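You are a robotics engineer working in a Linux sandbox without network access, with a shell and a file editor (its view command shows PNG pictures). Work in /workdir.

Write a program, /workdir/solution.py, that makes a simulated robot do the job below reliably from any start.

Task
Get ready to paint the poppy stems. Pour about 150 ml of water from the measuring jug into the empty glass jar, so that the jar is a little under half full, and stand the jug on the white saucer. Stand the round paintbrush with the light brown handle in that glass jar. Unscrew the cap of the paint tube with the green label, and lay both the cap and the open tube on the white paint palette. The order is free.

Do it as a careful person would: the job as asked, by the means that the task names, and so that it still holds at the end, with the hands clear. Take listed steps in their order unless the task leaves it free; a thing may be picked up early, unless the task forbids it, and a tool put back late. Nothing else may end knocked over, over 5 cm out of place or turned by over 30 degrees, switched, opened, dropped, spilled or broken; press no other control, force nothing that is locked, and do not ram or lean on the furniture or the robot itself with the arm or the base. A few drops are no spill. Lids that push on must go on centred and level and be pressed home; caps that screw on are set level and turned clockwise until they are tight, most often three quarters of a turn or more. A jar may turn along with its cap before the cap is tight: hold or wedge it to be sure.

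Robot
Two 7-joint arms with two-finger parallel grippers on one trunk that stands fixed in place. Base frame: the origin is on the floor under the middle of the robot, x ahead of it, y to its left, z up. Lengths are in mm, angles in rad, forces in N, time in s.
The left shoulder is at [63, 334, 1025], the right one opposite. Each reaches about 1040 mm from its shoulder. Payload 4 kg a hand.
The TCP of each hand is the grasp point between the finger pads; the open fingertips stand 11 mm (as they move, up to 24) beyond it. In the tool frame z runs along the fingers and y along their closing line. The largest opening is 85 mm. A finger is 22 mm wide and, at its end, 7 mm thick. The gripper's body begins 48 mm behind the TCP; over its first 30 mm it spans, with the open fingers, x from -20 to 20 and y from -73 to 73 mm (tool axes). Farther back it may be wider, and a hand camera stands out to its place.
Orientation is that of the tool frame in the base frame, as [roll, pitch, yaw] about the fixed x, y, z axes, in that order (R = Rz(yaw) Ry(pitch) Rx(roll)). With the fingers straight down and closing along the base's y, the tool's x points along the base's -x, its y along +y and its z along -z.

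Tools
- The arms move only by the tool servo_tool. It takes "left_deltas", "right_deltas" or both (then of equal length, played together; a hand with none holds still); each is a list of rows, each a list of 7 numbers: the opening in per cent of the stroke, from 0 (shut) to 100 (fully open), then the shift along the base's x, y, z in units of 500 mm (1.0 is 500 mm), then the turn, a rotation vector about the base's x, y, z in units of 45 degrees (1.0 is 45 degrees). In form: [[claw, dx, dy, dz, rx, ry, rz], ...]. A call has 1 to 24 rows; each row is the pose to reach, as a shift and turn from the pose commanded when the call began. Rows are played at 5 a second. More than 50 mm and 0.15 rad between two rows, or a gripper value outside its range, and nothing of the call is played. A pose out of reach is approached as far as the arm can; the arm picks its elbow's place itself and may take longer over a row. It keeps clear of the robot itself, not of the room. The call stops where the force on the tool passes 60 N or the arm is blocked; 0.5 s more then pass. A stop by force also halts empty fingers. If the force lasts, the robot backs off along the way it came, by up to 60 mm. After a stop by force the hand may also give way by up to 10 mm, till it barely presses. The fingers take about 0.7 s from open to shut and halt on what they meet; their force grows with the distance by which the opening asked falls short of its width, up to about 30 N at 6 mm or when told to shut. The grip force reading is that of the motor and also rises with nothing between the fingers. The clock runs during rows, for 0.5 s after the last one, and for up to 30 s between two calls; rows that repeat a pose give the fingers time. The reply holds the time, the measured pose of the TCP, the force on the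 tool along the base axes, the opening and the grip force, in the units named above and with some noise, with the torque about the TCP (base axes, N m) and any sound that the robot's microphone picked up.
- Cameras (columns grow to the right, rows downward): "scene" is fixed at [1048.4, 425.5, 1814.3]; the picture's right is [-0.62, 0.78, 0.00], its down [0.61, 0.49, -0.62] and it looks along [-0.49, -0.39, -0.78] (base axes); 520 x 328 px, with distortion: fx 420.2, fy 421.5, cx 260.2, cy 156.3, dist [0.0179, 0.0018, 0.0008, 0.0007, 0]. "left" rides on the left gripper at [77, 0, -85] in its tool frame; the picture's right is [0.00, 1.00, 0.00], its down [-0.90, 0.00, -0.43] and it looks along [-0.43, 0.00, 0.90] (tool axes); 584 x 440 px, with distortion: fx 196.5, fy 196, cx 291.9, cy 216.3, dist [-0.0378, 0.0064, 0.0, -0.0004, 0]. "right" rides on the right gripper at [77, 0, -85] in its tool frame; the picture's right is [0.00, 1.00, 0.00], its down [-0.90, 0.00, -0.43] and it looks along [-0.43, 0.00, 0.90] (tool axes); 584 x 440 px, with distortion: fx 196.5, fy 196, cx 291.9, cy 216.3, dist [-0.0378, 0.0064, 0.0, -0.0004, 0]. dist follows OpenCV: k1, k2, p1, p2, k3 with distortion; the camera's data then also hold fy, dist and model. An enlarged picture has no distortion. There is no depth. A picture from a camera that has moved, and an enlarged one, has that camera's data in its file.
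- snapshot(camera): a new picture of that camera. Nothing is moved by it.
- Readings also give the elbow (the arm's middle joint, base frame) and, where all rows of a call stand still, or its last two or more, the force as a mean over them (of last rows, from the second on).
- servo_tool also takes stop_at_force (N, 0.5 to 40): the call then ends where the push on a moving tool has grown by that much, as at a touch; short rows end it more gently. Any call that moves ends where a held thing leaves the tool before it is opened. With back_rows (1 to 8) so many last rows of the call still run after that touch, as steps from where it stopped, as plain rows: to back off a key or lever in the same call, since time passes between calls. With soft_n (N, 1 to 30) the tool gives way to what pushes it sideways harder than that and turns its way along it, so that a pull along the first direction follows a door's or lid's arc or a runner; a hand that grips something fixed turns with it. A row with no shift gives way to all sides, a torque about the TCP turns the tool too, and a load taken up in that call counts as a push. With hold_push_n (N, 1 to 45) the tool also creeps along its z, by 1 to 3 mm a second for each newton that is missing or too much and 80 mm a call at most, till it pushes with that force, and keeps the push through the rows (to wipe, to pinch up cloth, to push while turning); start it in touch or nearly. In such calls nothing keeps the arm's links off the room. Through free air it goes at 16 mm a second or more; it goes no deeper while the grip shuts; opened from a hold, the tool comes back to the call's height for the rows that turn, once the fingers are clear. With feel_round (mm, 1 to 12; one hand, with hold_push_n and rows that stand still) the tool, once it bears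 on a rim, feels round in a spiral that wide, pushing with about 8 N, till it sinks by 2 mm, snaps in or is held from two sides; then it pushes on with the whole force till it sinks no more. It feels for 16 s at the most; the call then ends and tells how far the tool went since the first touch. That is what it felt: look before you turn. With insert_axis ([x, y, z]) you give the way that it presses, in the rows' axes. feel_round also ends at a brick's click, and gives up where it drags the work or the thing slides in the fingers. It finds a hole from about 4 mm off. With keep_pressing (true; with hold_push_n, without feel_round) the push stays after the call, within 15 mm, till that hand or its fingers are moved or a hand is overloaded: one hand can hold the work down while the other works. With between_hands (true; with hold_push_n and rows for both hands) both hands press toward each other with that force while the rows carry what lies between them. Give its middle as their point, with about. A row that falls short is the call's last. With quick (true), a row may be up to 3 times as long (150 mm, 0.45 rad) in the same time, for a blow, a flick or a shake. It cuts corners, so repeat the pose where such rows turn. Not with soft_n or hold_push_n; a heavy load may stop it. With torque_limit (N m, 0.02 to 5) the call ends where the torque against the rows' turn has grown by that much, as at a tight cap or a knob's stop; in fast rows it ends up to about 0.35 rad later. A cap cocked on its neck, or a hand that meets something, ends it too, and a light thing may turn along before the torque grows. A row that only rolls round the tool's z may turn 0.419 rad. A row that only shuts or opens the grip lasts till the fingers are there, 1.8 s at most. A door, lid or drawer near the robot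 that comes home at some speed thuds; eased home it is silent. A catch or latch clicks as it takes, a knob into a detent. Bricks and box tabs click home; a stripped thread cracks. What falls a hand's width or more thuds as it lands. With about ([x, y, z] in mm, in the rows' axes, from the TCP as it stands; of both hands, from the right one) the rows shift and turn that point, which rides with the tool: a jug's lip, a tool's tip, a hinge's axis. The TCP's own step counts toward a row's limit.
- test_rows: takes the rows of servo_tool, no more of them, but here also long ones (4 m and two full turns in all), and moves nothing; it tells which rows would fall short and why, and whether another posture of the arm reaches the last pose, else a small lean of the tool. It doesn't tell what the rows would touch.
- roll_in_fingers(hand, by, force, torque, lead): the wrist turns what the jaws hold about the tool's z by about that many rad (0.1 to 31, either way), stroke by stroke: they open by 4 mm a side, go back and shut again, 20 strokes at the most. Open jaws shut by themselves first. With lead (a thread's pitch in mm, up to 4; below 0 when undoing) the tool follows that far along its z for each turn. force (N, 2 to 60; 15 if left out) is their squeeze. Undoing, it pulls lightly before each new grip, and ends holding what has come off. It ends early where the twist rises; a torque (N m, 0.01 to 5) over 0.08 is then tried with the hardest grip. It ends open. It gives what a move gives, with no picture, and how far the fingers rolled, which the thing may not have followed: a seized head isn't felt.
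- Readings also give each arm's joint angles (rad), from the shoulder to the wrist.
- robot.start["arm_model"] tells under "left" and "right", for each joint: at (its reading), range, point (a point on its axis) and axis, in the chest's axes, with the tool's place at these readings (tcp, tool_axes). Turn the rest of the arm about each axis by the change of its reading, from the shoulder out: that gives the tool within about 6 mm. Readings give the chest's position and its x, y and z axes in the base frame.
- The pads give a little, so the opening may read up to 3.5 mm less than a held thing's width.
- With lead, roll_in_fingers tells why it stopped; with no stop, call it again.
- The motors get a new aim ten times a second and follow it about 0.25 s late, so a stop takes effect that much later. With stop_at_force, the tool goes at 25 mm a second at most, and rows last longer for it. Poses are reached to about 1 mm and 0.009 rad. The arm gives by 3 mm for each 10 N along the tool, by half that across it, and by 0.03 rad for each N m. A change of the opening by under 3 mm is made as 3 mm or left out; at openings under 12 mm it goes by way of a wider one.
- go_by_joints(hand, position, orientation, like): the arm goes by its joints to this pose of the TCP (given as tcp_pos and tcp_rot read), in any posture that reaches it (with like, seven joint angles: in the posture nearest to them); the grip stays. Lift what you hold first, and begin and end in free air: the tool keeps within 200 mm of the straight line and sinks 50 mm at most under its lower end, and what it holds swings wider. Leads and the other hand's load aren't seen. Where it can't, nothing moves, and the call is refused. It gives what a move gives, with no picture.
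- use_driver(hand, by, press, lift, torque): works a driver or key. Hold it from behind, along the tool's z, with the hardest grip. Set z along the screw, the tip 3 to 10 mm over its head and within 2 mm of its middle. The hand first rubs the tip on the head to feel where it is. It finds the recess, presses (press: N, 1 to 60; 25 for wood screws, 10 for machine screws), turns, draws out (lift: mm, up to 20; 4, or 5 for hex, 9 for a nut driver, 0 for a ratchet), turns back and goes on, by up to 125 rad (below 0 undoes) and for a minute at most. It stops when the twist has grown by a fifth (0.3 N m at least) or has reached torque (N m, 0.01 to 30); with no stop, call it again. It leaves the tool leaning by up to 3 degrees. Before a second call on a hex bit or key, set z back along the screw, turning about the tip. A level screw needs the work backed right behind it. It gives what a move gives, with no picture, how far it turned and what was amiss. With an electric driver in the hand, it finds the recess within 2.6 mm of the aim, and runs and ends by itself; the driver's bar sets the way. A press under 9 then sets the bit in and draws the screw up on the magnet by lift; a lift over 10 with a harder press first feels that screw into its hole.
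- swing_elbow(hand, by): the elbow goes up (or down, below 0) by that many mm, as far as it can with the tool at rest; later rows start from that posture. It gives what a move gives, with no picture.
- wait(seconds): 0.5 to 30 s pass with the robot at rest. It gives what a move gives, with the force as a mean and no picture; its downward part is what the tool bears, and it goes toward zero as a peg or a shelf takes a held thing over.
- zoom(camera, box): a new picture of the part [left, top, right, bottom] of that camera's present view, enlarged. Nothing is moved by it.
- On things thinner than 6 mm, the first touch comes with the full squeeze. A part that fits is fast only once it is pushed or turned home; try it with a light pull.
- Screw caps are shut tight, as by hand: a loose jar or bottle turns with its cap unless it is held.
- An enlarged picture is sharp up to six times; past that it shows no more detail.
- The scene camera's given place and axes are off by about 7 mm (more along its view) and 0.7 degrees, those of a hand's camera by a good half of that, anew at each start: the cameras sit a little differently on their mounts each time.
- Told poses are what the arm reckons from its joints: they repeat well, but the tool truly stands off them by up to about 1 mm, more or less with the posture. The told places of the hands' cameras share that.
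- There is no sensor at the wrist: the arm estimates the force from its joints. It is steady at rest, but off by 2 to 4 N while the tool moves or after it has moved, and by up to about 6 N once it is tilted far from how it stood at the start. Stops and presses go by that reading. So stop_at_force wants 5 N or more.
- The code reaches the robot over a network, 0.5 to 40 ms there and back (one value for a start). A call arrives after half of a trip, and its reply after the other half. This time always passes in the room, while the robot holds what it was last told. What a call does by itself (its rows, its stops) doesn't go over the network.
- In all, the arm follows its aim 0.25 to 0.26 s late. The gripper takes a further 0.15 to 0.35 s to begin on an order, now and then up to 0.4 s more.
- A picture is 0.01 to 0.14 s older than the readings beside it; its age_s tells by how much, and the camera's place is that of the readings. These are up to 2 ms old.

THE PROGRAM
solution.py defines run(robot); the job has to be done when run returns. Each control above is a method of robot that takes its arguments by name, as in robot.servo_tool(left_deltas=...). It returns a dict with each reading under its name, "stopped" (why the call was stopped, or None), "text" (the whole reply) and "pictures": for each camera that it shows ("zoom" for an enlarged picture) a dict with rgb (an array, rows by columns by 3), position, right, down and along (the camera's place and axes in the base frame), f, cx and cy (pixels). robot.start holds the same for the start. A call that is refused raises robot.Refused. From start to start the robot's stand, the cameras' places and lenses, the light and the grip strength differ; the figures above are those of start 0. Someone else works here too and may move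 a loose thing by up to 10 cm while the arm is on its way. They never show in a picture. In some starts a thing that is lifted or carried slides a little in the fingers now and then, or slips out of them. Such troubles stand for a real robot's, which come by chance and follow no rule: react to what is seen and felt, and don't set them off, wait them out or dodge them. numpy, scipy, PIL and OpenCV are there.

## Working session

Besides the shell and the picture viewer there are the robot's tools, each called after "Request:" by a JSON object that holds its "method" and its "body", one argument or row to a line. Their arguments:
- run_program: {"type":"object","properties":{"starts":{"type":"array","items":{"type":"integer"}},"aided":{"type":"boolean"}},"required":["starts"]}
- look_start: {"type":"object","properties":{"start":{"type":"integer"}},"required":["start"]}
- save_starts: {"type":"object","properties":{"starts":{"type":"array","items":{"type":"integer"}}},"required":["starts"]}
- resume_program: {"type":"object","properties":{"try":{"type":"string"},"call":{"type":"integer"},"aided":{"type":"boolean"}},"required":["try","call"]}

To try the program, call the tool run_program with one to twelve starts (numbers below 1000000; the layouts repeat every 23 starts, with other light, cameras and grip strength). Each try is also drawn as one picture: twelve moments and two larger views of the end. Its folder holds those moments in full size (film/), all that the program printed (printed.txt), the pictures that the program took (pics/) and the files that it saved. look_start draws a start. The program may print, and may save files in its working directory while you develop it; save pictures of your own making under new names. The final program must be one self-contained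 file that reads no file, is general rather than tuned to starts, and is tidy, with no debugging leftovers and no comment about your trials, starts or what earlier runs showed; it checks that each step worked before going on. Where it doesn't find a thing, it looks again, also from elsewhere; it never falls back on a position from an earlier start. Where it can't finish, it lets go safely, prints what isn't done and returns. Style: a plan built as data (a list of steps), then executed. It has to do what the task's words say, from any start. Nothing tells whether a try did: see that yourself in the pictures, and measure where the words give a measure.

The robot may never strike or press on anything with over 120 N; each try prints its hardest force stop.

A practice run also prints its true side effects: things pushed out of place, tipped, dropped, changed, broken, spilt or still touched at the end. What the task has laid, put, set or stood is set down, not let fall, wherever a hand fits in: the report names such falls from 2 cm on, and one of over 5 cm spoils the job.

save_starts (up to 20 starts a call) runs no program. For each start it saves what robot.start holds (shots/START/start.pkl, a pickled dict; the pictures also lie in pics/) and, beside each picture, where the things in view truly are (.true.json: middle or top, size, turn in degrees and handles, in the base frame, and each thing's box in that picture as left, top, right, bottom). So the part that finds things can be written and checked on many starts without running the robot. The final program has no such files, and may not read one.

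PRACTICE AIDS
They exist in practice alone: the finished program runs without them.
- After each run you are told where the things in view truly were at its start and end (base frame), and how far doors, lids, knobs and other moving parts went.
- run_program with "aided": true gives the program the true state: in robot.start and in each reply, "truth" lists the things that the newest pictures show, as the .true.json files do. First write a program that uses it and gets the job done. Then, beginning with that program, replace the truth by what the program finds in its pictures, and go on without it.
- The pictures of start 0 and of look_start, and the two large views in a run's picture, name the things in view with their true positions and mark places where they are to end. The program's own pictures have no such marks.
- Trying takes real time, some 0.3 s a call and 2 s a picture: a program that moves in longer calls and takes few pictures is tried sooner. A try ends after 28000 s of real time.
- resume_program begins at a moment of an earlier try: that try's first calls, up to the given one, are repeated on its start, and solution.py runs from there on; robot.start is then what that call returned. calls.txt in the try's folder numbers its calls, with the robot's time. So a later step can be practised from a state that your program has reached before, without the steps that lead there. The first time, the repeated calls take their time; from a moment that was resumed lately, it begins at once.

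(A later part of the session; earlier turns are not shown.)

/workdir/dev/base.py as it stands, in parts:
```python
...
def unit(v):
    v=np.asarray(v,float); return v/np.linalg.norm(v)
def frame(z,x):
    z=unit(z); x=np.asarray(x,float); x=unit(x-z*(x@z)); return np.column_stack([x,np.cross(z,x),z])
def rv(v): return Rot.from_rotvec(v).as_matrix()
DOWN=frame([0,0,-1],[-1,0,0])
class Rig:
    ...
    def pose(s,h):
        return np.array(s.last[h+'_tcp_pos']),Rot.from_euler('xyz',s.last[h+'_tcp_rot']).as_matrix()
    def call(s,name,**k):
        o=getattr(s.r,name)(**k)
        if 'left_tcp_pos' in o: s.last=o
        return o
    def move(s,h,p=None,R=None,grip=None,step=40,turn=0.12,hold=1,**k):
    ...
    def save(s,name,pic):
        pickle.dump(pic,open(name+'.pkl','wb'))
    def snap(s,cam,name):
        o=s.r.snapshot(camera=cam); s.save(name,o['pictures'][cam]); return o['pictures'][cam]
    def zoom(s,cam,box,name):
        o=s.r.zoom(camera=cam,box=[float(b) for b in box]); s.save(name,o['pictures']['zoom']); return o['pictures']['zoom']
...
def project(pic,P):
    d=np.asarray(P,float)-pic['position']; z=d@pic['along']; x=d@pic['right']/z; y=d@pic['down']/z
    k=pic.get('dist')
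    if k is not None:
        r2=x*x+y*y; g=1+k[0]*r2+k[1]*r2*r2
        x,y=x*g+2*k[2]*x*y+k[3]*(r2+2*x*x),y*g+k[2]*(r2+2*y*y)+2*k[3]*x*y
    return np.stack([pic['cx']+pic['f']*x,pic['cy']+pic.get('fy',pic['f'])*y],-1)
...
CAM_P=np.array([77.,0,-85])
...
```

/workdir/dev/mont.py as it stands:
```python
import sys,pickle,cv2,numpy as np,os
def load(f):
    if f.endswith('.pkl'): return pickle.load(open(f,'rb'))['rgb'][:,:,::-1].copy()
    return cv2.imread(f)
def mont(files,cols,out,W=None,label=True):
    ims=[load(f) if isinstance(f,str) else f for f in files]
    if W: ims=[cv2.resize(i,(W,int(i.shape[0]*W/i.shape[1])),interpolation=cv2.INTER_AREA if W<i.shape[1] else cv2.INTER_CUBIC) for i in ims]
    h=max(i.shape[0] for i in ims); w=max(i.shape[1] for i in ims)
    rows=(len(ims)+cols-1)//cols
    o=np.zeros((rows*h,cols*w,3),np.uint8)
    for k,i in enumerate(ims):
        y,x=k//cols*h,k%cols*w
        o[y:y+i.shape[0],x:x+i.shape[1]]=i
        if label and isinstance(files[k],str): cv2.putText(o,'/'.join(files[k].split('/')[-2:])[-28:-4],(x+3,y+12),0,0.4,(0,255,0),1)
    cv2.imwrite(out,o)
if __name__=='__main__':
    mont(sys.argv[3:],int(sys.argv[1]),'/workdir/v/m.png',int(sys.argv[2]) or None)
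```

Request:
{"method": "run_program", "body": {
  "starts": [3],
  "aided": true
}}

```text
start 3: the program ran to its end; ended at 22 s after 31 calls; force stops 0; side effects: none; picture: runs/006_start3/film.png
truly, at the start (base frame, mm): measuring jug middle [580.0, -295.0, 822.0], turned -90.0 degrees; glass jar middle [640.0, -160.0, 802.0], turned -90.0 degrees; saucer middle [780.0, -410.0, 760.0], turned -90.0 degrees; round paintbrush middle [578.0, -26.0, 769.0], turned 168.0 degrees; sap green paint tube middle [511.0, -143.0, 757.0], turned 1.0 degrees; paint palette middle [517.0, 366.0, 765.0], turned -84.0 degrees; poppy page middle [589.0, 69.0, 765.0], turned to -0.0 degrees (shut 0.0, open 160.0); sketchbook middle [583.0, 80.0, 761.0], turned -61.0 degrees; tube cap middle [510.0, -104.0, 759.0], turned 1.0 degrees; palette lid middle [516.0, 362.0, 754.0], turned -84.0 degrees
truly, at the end (base frame, mm): measuring jug middle [580.0, -295.0, 822.0], turned -90.0 degrees; glass jar middle [640.0, -160.0, 802.0], turned -90.0 degrees; saucer middle [780.0, -410.0, 760.0], turned -90.0 degrees; round paintbrush middle [578.0, -26.0, 769.0], turned 168.0 degrees; sap green paint tube middle [511.0, -143.0, 757.0], turned 1.0 degrees; paint palette middle [517.0, 366.0, 765.0], turned -84.0 degrees; poppy study card middle [750.0, -230.0, 750.0], turned -86.0 degrees; poppy page middle [589.0, 69.0, 765.0], turned to -0.0 degrees (shut 0.0, open 160.0); sketchbook middle [583.0, 80.0, 761.0], turned -61.0 degrees; blank watercolour card middle [880.0, -240.0, 750.0], turned -93.0 degrees; tube cap middle [510.0, -104.0, 759.0], turned 1.0 degrees; palette lid middle [516.0, 362.0, 754.0], turned -84.0 degrees; terracotta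 water pot middle [745.0, 280.0, 795.0], turned -90.0 degrees; tube cap middle [759.0, 213.0, 762.0], turned 6.0 degrees; violet paint tube middle [762.0, 175.0, 760.0], turned 6.0 degrees; cobalt blue paint tube middle [789.0, 178.0, 765.0], turned -41.0 degrees
truly, parts that move: poppy page turns from 0 (shut) to 160 (open) degrees: -0 at the start, -0 to -0 on the way, -0 at the end
a [-0.9 -0.3 -0.7] [0.935, 0.426, 0.225, 2.04, 0.838, -0.141, 2.286] [167.9, 191.9, 1407.1]
b [0.  0.5 0.4] [1.548, 0.911, 0.707, 1.941, 0.099, -0.559, 2.454] [74.1, -4.9, 1279.0]
c [ 0.3 -0.6 -0.1] [1.635, 1.063, 0.735, 1.56, -0.002, -0.244, 2.393] [43.0, -39.0, 1226.0]
b2 [0.9 0.8 0.5] [1.546, 0.911, 0.71, 1.941, 0.117, -0.557, 2.449] [75.0, -5.2, 1280.0]
d [-0.5 -0.2 -0.1] [1.065, 0.593, 0.553, 2.138, 0.698, -0.543, 2.403] [180.9, 124.9, 1372.1]
e [-0.4 -0.3  0.1] [0.415, 1.011, 0.41, 1.395, 1.656, -1.262, 2.265] [390.1, 191.1, 1245.8]
STOPPED stopped in row 5 (right hand): the arm was blocked (upper arm on something outside); the commanded pose is now the measured one
f [-12.5   9.4  74.6] [2.398, -0.649, 1.859, 1.237, 0.656, 1.663, 2.763] [253.0, -489.0, 1364.2]
g [ 0.1  0.4 -0.5] [2.74, -1.025, 2.065, 0.747, 0.81, 1.85, 2.885] [394.0, -455.9, 1247.8]
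```

```bash
cd /workdir/runs/006_start3; python3 -c "
import sys; sys.path.insert(0,'/workdir/dev')
from mont import *
fs='c_0 c_1 c_2 b_1 e e_0 f g_0 g_1'.split()
ims=[load(f+'.pkl') for f in fs]
ims=[i[::-1,::-1].copy() if k<6 else i for k,i in enumerate(ims)]
mont(ims,3,'/workdir/v/m.png')"
```

```text
(no output)
```

View /workdir/v/m.png

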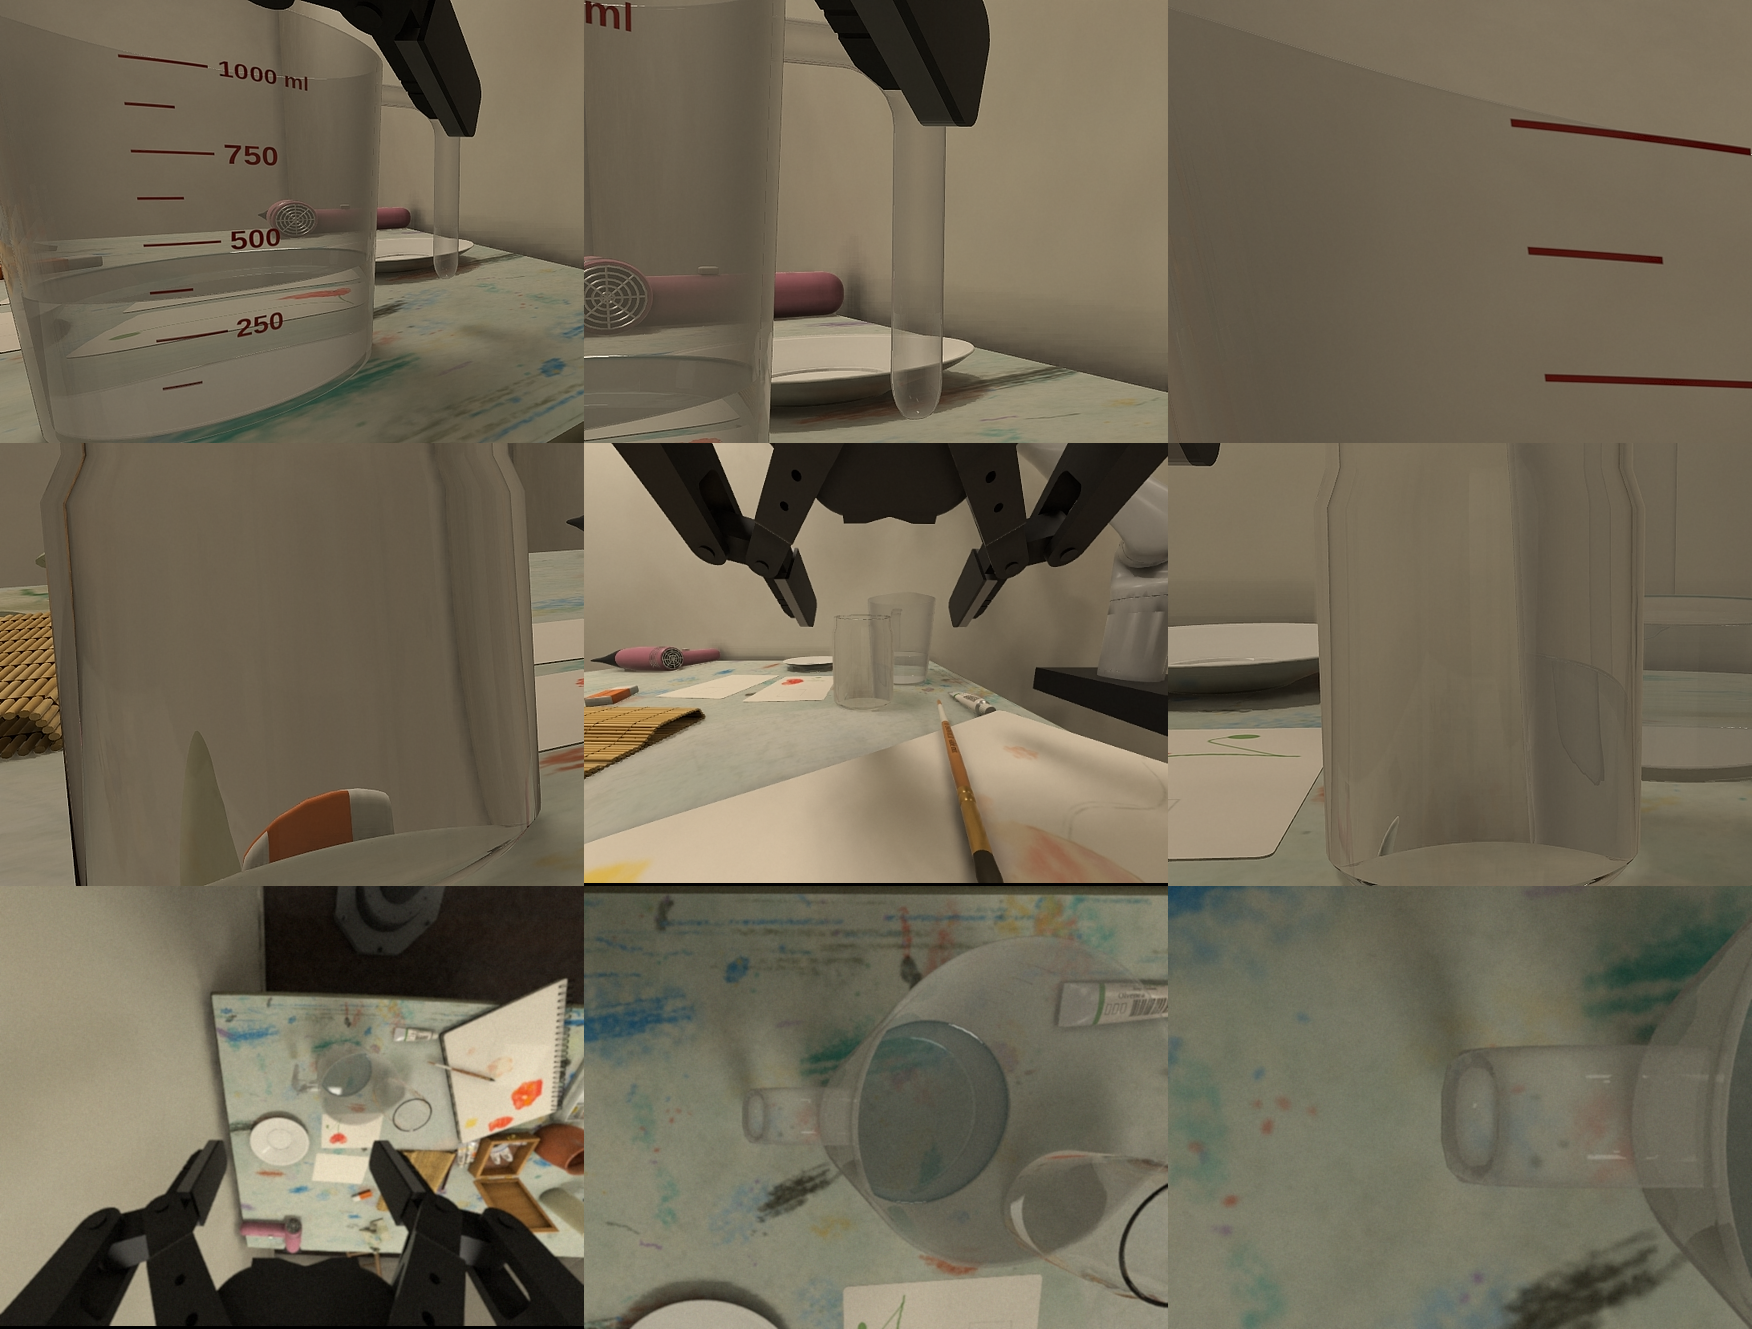

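```bash
cd /workdir && cat > dev/tools.py <<'EOF'
import sys; sys.path.insert(0,'/workdir/dev')
from base import *
from mont import *
import json,glob
def L(f):
    if f.endswith('.pkl'): return pickle.load(open(f,'rb'))
    d=json.load(open(f[:-4]+'.json')); d={k:(np.array(v) if isinstance(v,list) else v) for k,v in d.items()}
    d['rgb']=cv2.imread(f)[:,:,::-1].copy(); return d
def rect(pic,O,U,V,ur,vr,s,grid=None):
    us=np.arange(ur[0],ur[1],1/s); vs=np.arange(vr[0],vr[1],1/s)
    P=np.array(O,float)+us[None,:,None]*np.array(U,float)+vs[:,None,None]*np.array(V,float)
    uv=project(pic,P).astype(np.float32)
    im=cv2.remap(pic['rgb'][:,:,::-1],uv[...,0],uv[...,1],cv2.INTER_CUBIC)
    if grid:
        ov=im.copy()
        for u in range(int(np.ceil(ur[0]/grid))*grid,int(ur[1]),grid):
            x=int(round((u-ur[0])*s)); cv2.line(ov,(x,0),(x,im.shape[0]),(255,255,0),1); cv2.putText(im,str(u),(x+2,10),0,0.35,(0,255,255),1); cv2.putText(ov,str(u),(x+2,10),0,0.35,(0,255,255),1)
        for v in range(int(np.ceil(vr[0]/grid))*grid,int(vr[1]),grid):
            y=int(round((v-vr[0])*s)); cv2.line(ov,(0,y),(im.shape[1],y),(255,255,0),1); cv2.putText(im,str(v),(2,y-2),0,0.35,(0,255,255),1); cv2.putText(ov,str(v),(2,y-2),0,0.35,(0,255,255),1)
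        im=cv2.addWeighted(im,0.8,ov,0.2,0)
    return im
def stretch(im,lo=1,hi=99):
    a,b=np.percentile(im[im.sum(-1)>0],[lo,hi]); return np.clip((im-a)/(b-a)*255,0,255).astype(np.uint8)
EOF
python3 -c "
import sys; sys.path.insert(0,'/workdir/dev')
from tools import *
a=rect(L('runs/006_start3/f.pkl'),[0,0,750],[0,1,0],[1,0,0],(-750,200),(350,1100),1.0,50)
b=rect(L('runs/006_start3/f.pkl'),[0,0,0],[0,1,0],[1,0,0],(-900,-200),(-100,650),1.0,50)
cv2.imwrite('v/m.png',np.hstack([a,b]))
"
```

```text
(no output)
```

View /workdir/v/m.png

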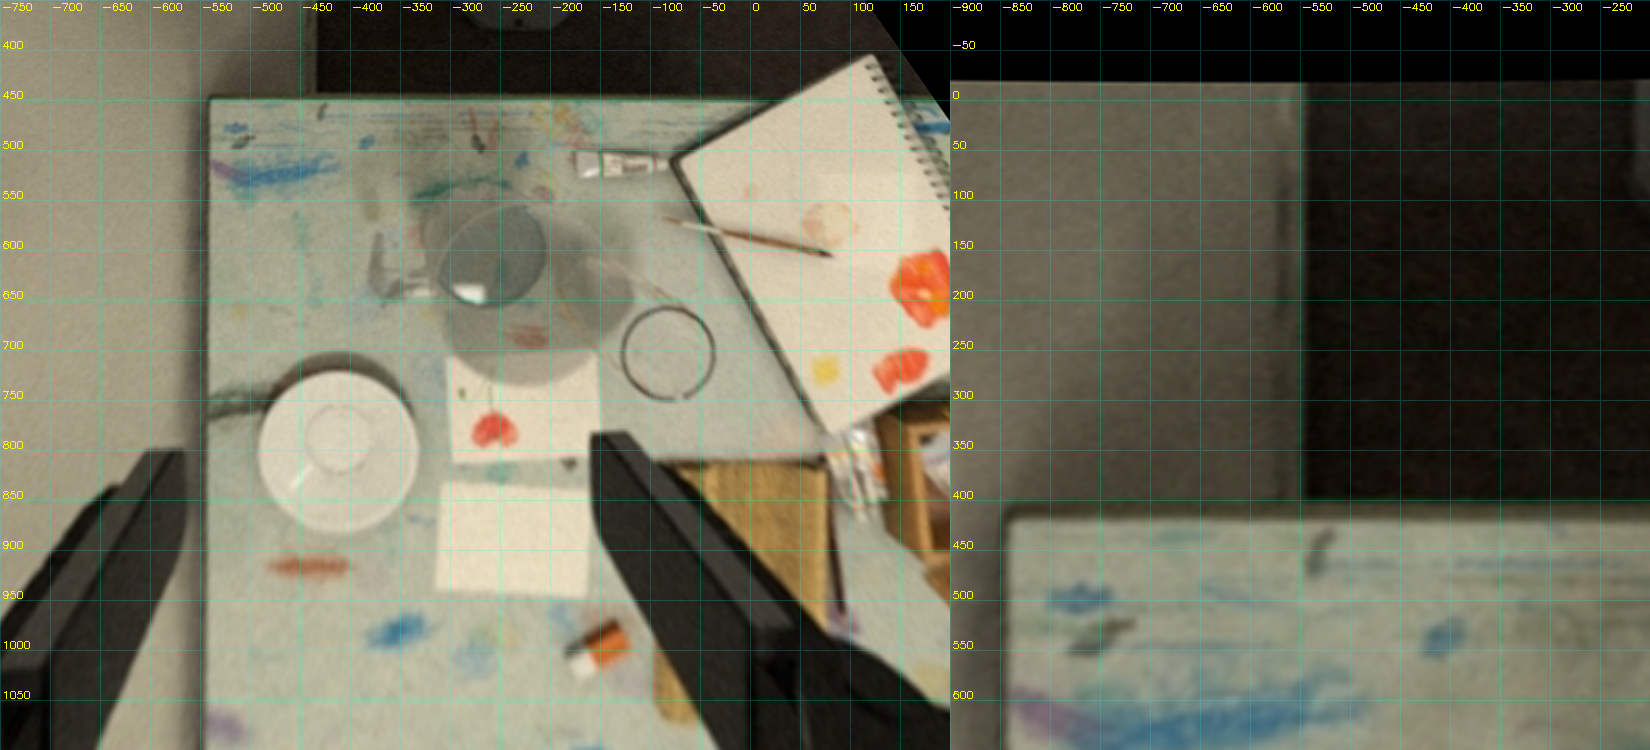

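```bash
cd /workdir && python3 -c "
import sys; sys.path.insert(0,'/workdir/dev')
from tools import *
a=rect(L('runs/006_start3/g_0.pkl'),[0,0,895],[0,1,0],[1,0,0],(-400,-190),(500,660),3.0,10)
b=rect(L('runs/004_start3/s_jug.pkl'),[580,0,0],[0,1,0],[0,0,-1],(-400,-190),(-905,-745),3.0,10)
c=rect(L('runs/006_start3/c.pkl'),[580,0,0],[0,1,0],[0,0,-1],(-400,-190),(-905,-745),3.0,10)
d=rect(L('runs/006_start3/c_1.pkl'),[580,0,0],[0,1,0],[0,0,-1],(-400,-190),(-905,-745),3.0,10)
e=rect(L('runs/006_start3/e.pkl'),[0,-160,0],[-1,0,0],[0,0,-1],(-745,-535),(-905,-745),3.0,10)
f=rect(L('runs/004_start3/r_jar.pkl'),[0,0,855],[0,1,0],[1,0,0],(-230,-90),(587,693),4.5,10)
mont([stretch(i) for i in [a,b,c,d,e,f]],3,'v/m.png')
"
```

```text
(no output)
```

View /workdir/v/m.png

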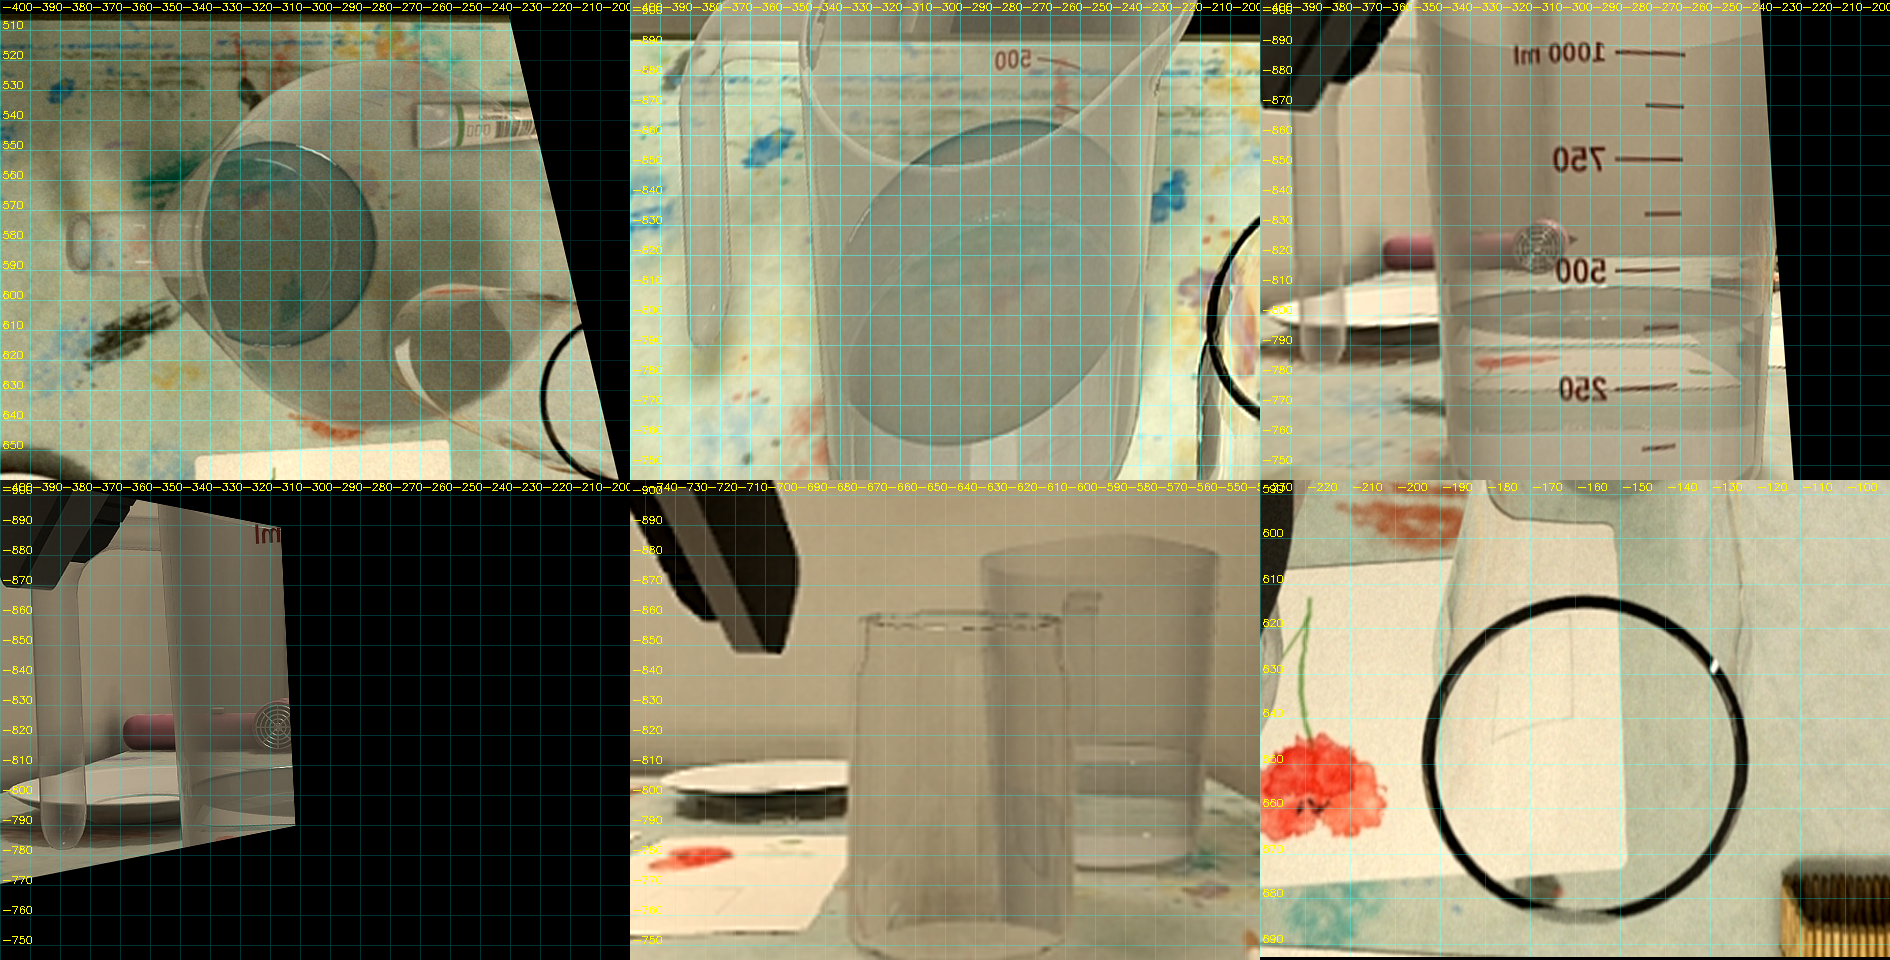

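```bash
cd /workdir && cat > dev/kin.py <<'EOF'
class Arm:
    def __init__(s,start,h):
        m=start['arm_model'][h]
        C=np.array(start['chest axes']).T; o=np.array(start['chest position'])
        s.at=np.array(m['at']); s.lim=np.array(m['range'])
        s.pt=np.array(m['point'])@C.T+o; s.ax=np.array([unit(a) for a in m['axis']])@C.T
        s.tcp=C@np.array(m['tcp'])+o; s.R0=Rot.from_matrix(C@np.array(m['tool_axes']).T).as_matrix()
    def fk(s,q):
        R=np.eye(3); t=np.zeros(3); P=[];A=[]
        for k in range(7):
            P.append(R@s.pt[k]+t); A.append(R@s.ax[k])
            Q=rv(s.ax[k]*(q[k]-s.at[k])); t=t+R@(s.pt[k]-Q@s.pt[k]); R=R@Q
        return R@s.tcp+t,R@s.R0,np.array(P),np.array(A)
    def ik(s,p,R,like,it=60):
        q=np.array(like,float)
        for _ in range(it):
            p1,R1,P,A=s.fk(q)
            e=np.r_[(p-p1)/300,Rot.from_matrix(R@R1.T).as_rotvec()]
            J=np.vstack([np.cross(A,p1-P).T/300,A.T])
            Ji=J.T@np.linalg.inv(J@J.T+1e-4*np.eye(6))
            dq=Ji@e+0.3*(np.eye(7)-Ji@J)@(like-q)
            q=np.clip(q+dq*min(1,0.4/max(np.abs(dq).max(),1e-9)),s.lim[:,0],s.lim[:,1])
        p1,R1,P,A=s.fk(q)
        return q,np.linalg.norm(p-p1)+300*Rot.from_matrix(R@R1.T).magnitude()
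EOF
python3 - <<'EOF'
import sys; sys.path.insert(0,'/workdir/dev')
from tools import *
exec(open('dev/kin.py').read())
np.set_printoptions(precision=2,suppress=True,linewidth=200)
for s in range(23):
    d=pickle.load(open(f'shots/{s}/start.pkl','rb'))
    a=Arm(d,'right'); q0=np.array(d['right_joint angles'])
    p,R,P,A=a.fk(q0)
    jy=[t for t in json.load(open(f'shots/{s}/pics/000_right.true.json'))['things'] if 'jug' in t['name']][0]['centre'][1]
    q1,e=a.ik(np.array([480,-200,1100.]),DOWN,np.array([-.3,.3,0,1.3,0,1.5,1.5]))
    path=np.array([np.r_[a.fk(q0+(q1-q0)*t)[0],a.fk(q0+(q1-q0)*t)[2][3]] for t in np.linspace(0,1,11)])
    print(s,q0,np.array(d['left_joint angles']),P[3].round(),'wall gap',(P[3,1]-(jy-260)).round(),path.min(0).round(),path.max(0).round())
print(q1,e)
EOF
```

```text
0 [ 1.95 -0.4   1.23  1.51  0.39  1.76  2.47] [ 0.59  0.17 -0.07  1.22  0.01  1.75  2.49] [ 127. -474. 1415.] wall gap 81.0 [ 362. -279. 1100.   50. -474. 1415.] [ 480. -191. 1218.  199. -306. 1445.]
1 [ 1.86 -0.44  1.1   1.46  0.41  1.86  2.46] [ 0.56  0.45 -0.12  0.93  0.05  1.76  2.48] [ 118. -494. 1408.] wall gap 111.0 [ 342. -301. 1100.   43. -494. 1408.] [ 480. -192. 1236.  199. -309. 1445.]
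2 [ 1.07  0.36  1.66  1.42 -0.36  1.75 -2.62] [ 0.14  0.35 -0.55  1.28  0.18  1.56  2.48] [ 144. -200. 1416.] wall gap 355.0 [ 416. -350. 1077.  144. -341. 1416.] [ 480. -200. 1159.  201. -200. 1422.]
3 [ 2.14 -0.48  1.59  1.5   0.48  1.62  2.62] [ 0.16  0.32 -0.48  1.25  0.15  1.61  2.52] [ 172. -482. 1401.] wall gap 73.0 [ 413. -318. 1100.   50. -482. 1401.] [ 480. -199. 1229.  199. -306. 1445.]
4 [-0.83  0.54 -1.5   1.44  0.54  1.64  2.52] [ 0.48  0.49 -0.32  0.89  0.15  1.79  2.41] [ 194. -494. 1388.] wall gap 111.0 [ 448. -308. 1084.  194. -494. 1388.] [ 480. -200. 1105.  216. -341. 1422.]
5 [-0.9   0.43 -1.36  1.51  0.42  1.54  2.68] [ 0.72  0.25  0.    1.15 -0.    1.74  2.43] [ 158. -469. 1410.] wall gap 86.0 [ 437. -324. 1086.  158. -469. 1410.] [ 480. -200. 1100.  201. -341. 1422.]
6 [ 2.02 -0.43  1.22  1.41  0.42  1.86  2.44] [ 0.61  0.14 -0.03  1.38  0.    1.63  2.51] [ 142. -477. 1411.] wall gap 78.0 [ 355. -277. 1100.   49. -477. 1411.] [ 480. -187. 1244.  199. -306. 1445.]
7 [ 1.88 -0.47  1.1   1.52  0.43  1.83  2.42] [ 0.45  0.64 -0.2   0.77  0.12  1.74  2.55] [ 125. -504. 1403.] wall gap 101.0 [ 342. -299. 1100.   40. -504. 1403.] [ 480. -192. 1228.  199. -309. 1446.]
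8 [ 2.02 -0.42  1.25  1.46  0.41  1.8   2.44] [ 0.08  0.35 -0.6   1.35  0.19  1.5   2.48] [ 141. -475. 1412.] wall gap 80.0 [ 361. -273. 1100.   50. -475. 1412.] [ 480. -188. 1231.  199. -306. 1445.]
9 [-0.86  0.47 -1.72  1.46  0.47  1.74  2.35] [ 0.09  0.31 -0.56  1.26  0.17  1.61  2.52] [ 170. -478. 1403.] wall gap 77.0 [ 384. -254. 1097.  170. -478. 1403.] [ 480. -200. 1148.  204. -341. 1422.]
10 [ 1.97 -0.58  1.26  1.43  0.58  1.86  2.56] [ 0.33  0.37 -0.35  1.16  0.12  1.63  2.49] [ 157. -534. 1380.] wall gap 71.0 [ 371. -363. 1100.   33. -534. 1380.] [ 480. -200. 1260.  199. -311. 1446.]
11 [ 1.07  0.38  1.66  1.45 -0.38  1.71 -2.61] [ 0.72  0.25 -0.    1.25  0.    1.65  2.42] [ 148. -193. 1413.] wall gap 362.0 [ 419. -346. 1072.  148. -340. 1413.] [ 480. -200. 1146.  203. -193. 1422.]
12 [ 0.5   0.35  1.16  1.34 -0.32  1.66 -2.54] [ 0.63  0.5  -0.07  0.85  0.04  1.79  2.46] [ 194. -266. 1419.] wall gap 339.0 [ 455. -440. 1084.  194. -341. 1419.] [ 486. -200. 1134.  202. -266. 1422.]
13 [ 2.12 -0.48  1.27  1.55  0.47  1.73  2.34] [ 0.17  0.33 -0.47  1.29  0.14  1.55  2.52] [ 168. -487. 1400.] wall gap 68.0 [ 366. -260. 1100.   48. -487. 1400.] [ 480. -186. 1224.  199. -306. 1445.]
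14 [ 2.   -0.59  1.28  1.46  0.59  1.82  2.53] [ 0.33  0.62 -0.39  0.96  0.22  1.59  2.5 ] [ 165. -535. 1377.] wall gap 70.0 [ 376. -357. 1100.   33. -535. 1377.] [ 480. -199. 1256.  199. -311. 1445.]
15 [ 0.57  0.4   1.15  1.37 -0.37  1.59 -2.61] [ 0.71  0.2   0.04  1.25 -0.01  1.7   2.47] [ 208. -246. 1410.] wall gap 309.0 [ 480. -400. 1068.  199. -340. 1410.] [ 488. -200. 1104.  212. -246. 1422.]
16 [ 1.86 -0.45  1.09  1.47  0.41  1.87  2.45] [ 0.5   0.67 -0.16  0.84  0.1   1.63  2.52] [ 119. -498. 1406.] wall gap 107.0 [ 340. -302. 1100.   42. -498. 1406.] [ 480. -192. 1235.  199. -309. 1445.]
17 [-0.83  0.37 -1.51  1.56  0.37  1.55  2.46] [ 0.69  0.25 -0.03  1.13  0.01  1.76  2.42] [ 150. -445. 1420.] wall gap 110.0 [ 392. -242. 1095.  150. -445. 1420.] [ 480. -200. 1109.  199. -341. 1422.]
18 [ 1.07  0.34  1.64  1.4  -0.35  1.76 -2.64] [ 0.43  0.39 -0.22  1.23  0.09  1.52  2.5 ] [ 141. -207. 1419.] wall gap 348.0 [ 415. -350. 1082.  141. -341. 1419.] [ 480. -200. 1166.  200. -207. 1422.]
19 [ 2.04 -0.47  1.22  1.51  0.45  1.78  2.38] [ 0.37  0.42 -0.34  1.29  0.13  1.46  2.44] [ 151. -490. 1403.] wall gap 65.0 [ 359. -274. 1100.   46. -490. 1403.] [ 480. -188. 1228.  199. -307. 1445.]
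20 [-1.03  0.4  -1.75  1.48  0.4   1.73  2.47] [ 0.4   0.63 -0.29  0.83  0.17  1.7   2.53] [ 131. -472. 1415.] wall gap 83.0 [ 369. -273. 1100.  131. -472. 1415.] [ 480. -200. 1157.  199. -341. 1422.]
21 [-0.73  0.38 -1.49  1.43  0.38  1.67  2.43] [ 0.63  0.2  -0.06  1.24  0.01  1.7   2.45] [ 164. -439. 1418.] wall gap 116.0 [ 399. -231. 1100.  164. -439. 1418.] [ 480. -200. 1142.  199. -341. 1422.]
22 [ 0.61  0.45  1.19  1.39 -0.41  1.57 -2.6 ] [ 0.48  0.44 -0.23  0.92  0.1   1.79  2.47] [ 220. -231. 1401.] wall gap 324.0 [ 480. -390. 1056.  199. -341. 1401.] [ 491. -200. 1100.  223. -231. 1422.]
[-0.03  0.35 -0.49  1.31  0.16  1.53  2.7 ] 0.01764684862968819
```

```bash
cd /workdir && cat >> dev/base.py <<'EOF'
def tool(side,lean=0,toward=0):
    "side: azimuth of the camera side; lean: degrees off straight down, pointing toward that azimuth"
    a,t=np.radians([side,toward])
    R=frame([0,0,-1],[np.cos(a),np.sin(a),0])
    return rv(np.radians(lean)*np.array([np.sin(t),-np.cos(t),0]))@R
def rpy(R): return [float(v) for v in Rot.from_matrix(R).as_euler('xyz')]
def aim(T,dist,R):
    return np.array(T,float)-dist*R[:,2]-R@CAM_P
EOF
cat > dev/e3.py <<'EOF'
def run(robot):
    g=Rig(robot)
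    def jump(h,p,R,like):
        o=g.call('go_by_joints',hand=h,position=[float(v) for v in p],orientation=rpy(R),like=like)
        print(o['t'],o['stopped'],o[h+'_joint angles'],o[h+'_elbow'])
    def shot(h,name):
        o=robot.zoom(camera=h,box=[146,30,438,250]); p=o['pictures']['zoom']; p['tcp']=g.pose(h); p['truth']=o.get('truth'); g.save(name,p)
    jump('left',[480,250,1100],tool(180),[-.1,.35,0,1.3,0,1.5,2.9])
    jump('right',[480,-200,1100],tool(180),[-.2,.35,-.2,1.3,0,1.5,2.7])
    for h,T,vs in(('right',[620,-260,750],[(180,0,0),(180,30,-30),(90,30,-90),(0,20,-110),(0,0,0)]),('left',[560,200,750],[(180,0,0),(180,25,30),(90,30,-90),(0,25,90),(0,0,0)])):
        for k,v in enumerate(vs):
            R=tool(*v); p=aim(T,370,R)
            o=g.move(h,p,R); print(h,k,o['t'],np.round(g.pose(h)[0]-p,1),o[h+'_joint angles'],o[h+'_elbow'])
            shot(h,f'{h}{k}')
            if k==0: g.snap(h,h+'_full')
EOF
cat dev/base.py dev/e3.py > solution.py
```

```text
(no output)
```

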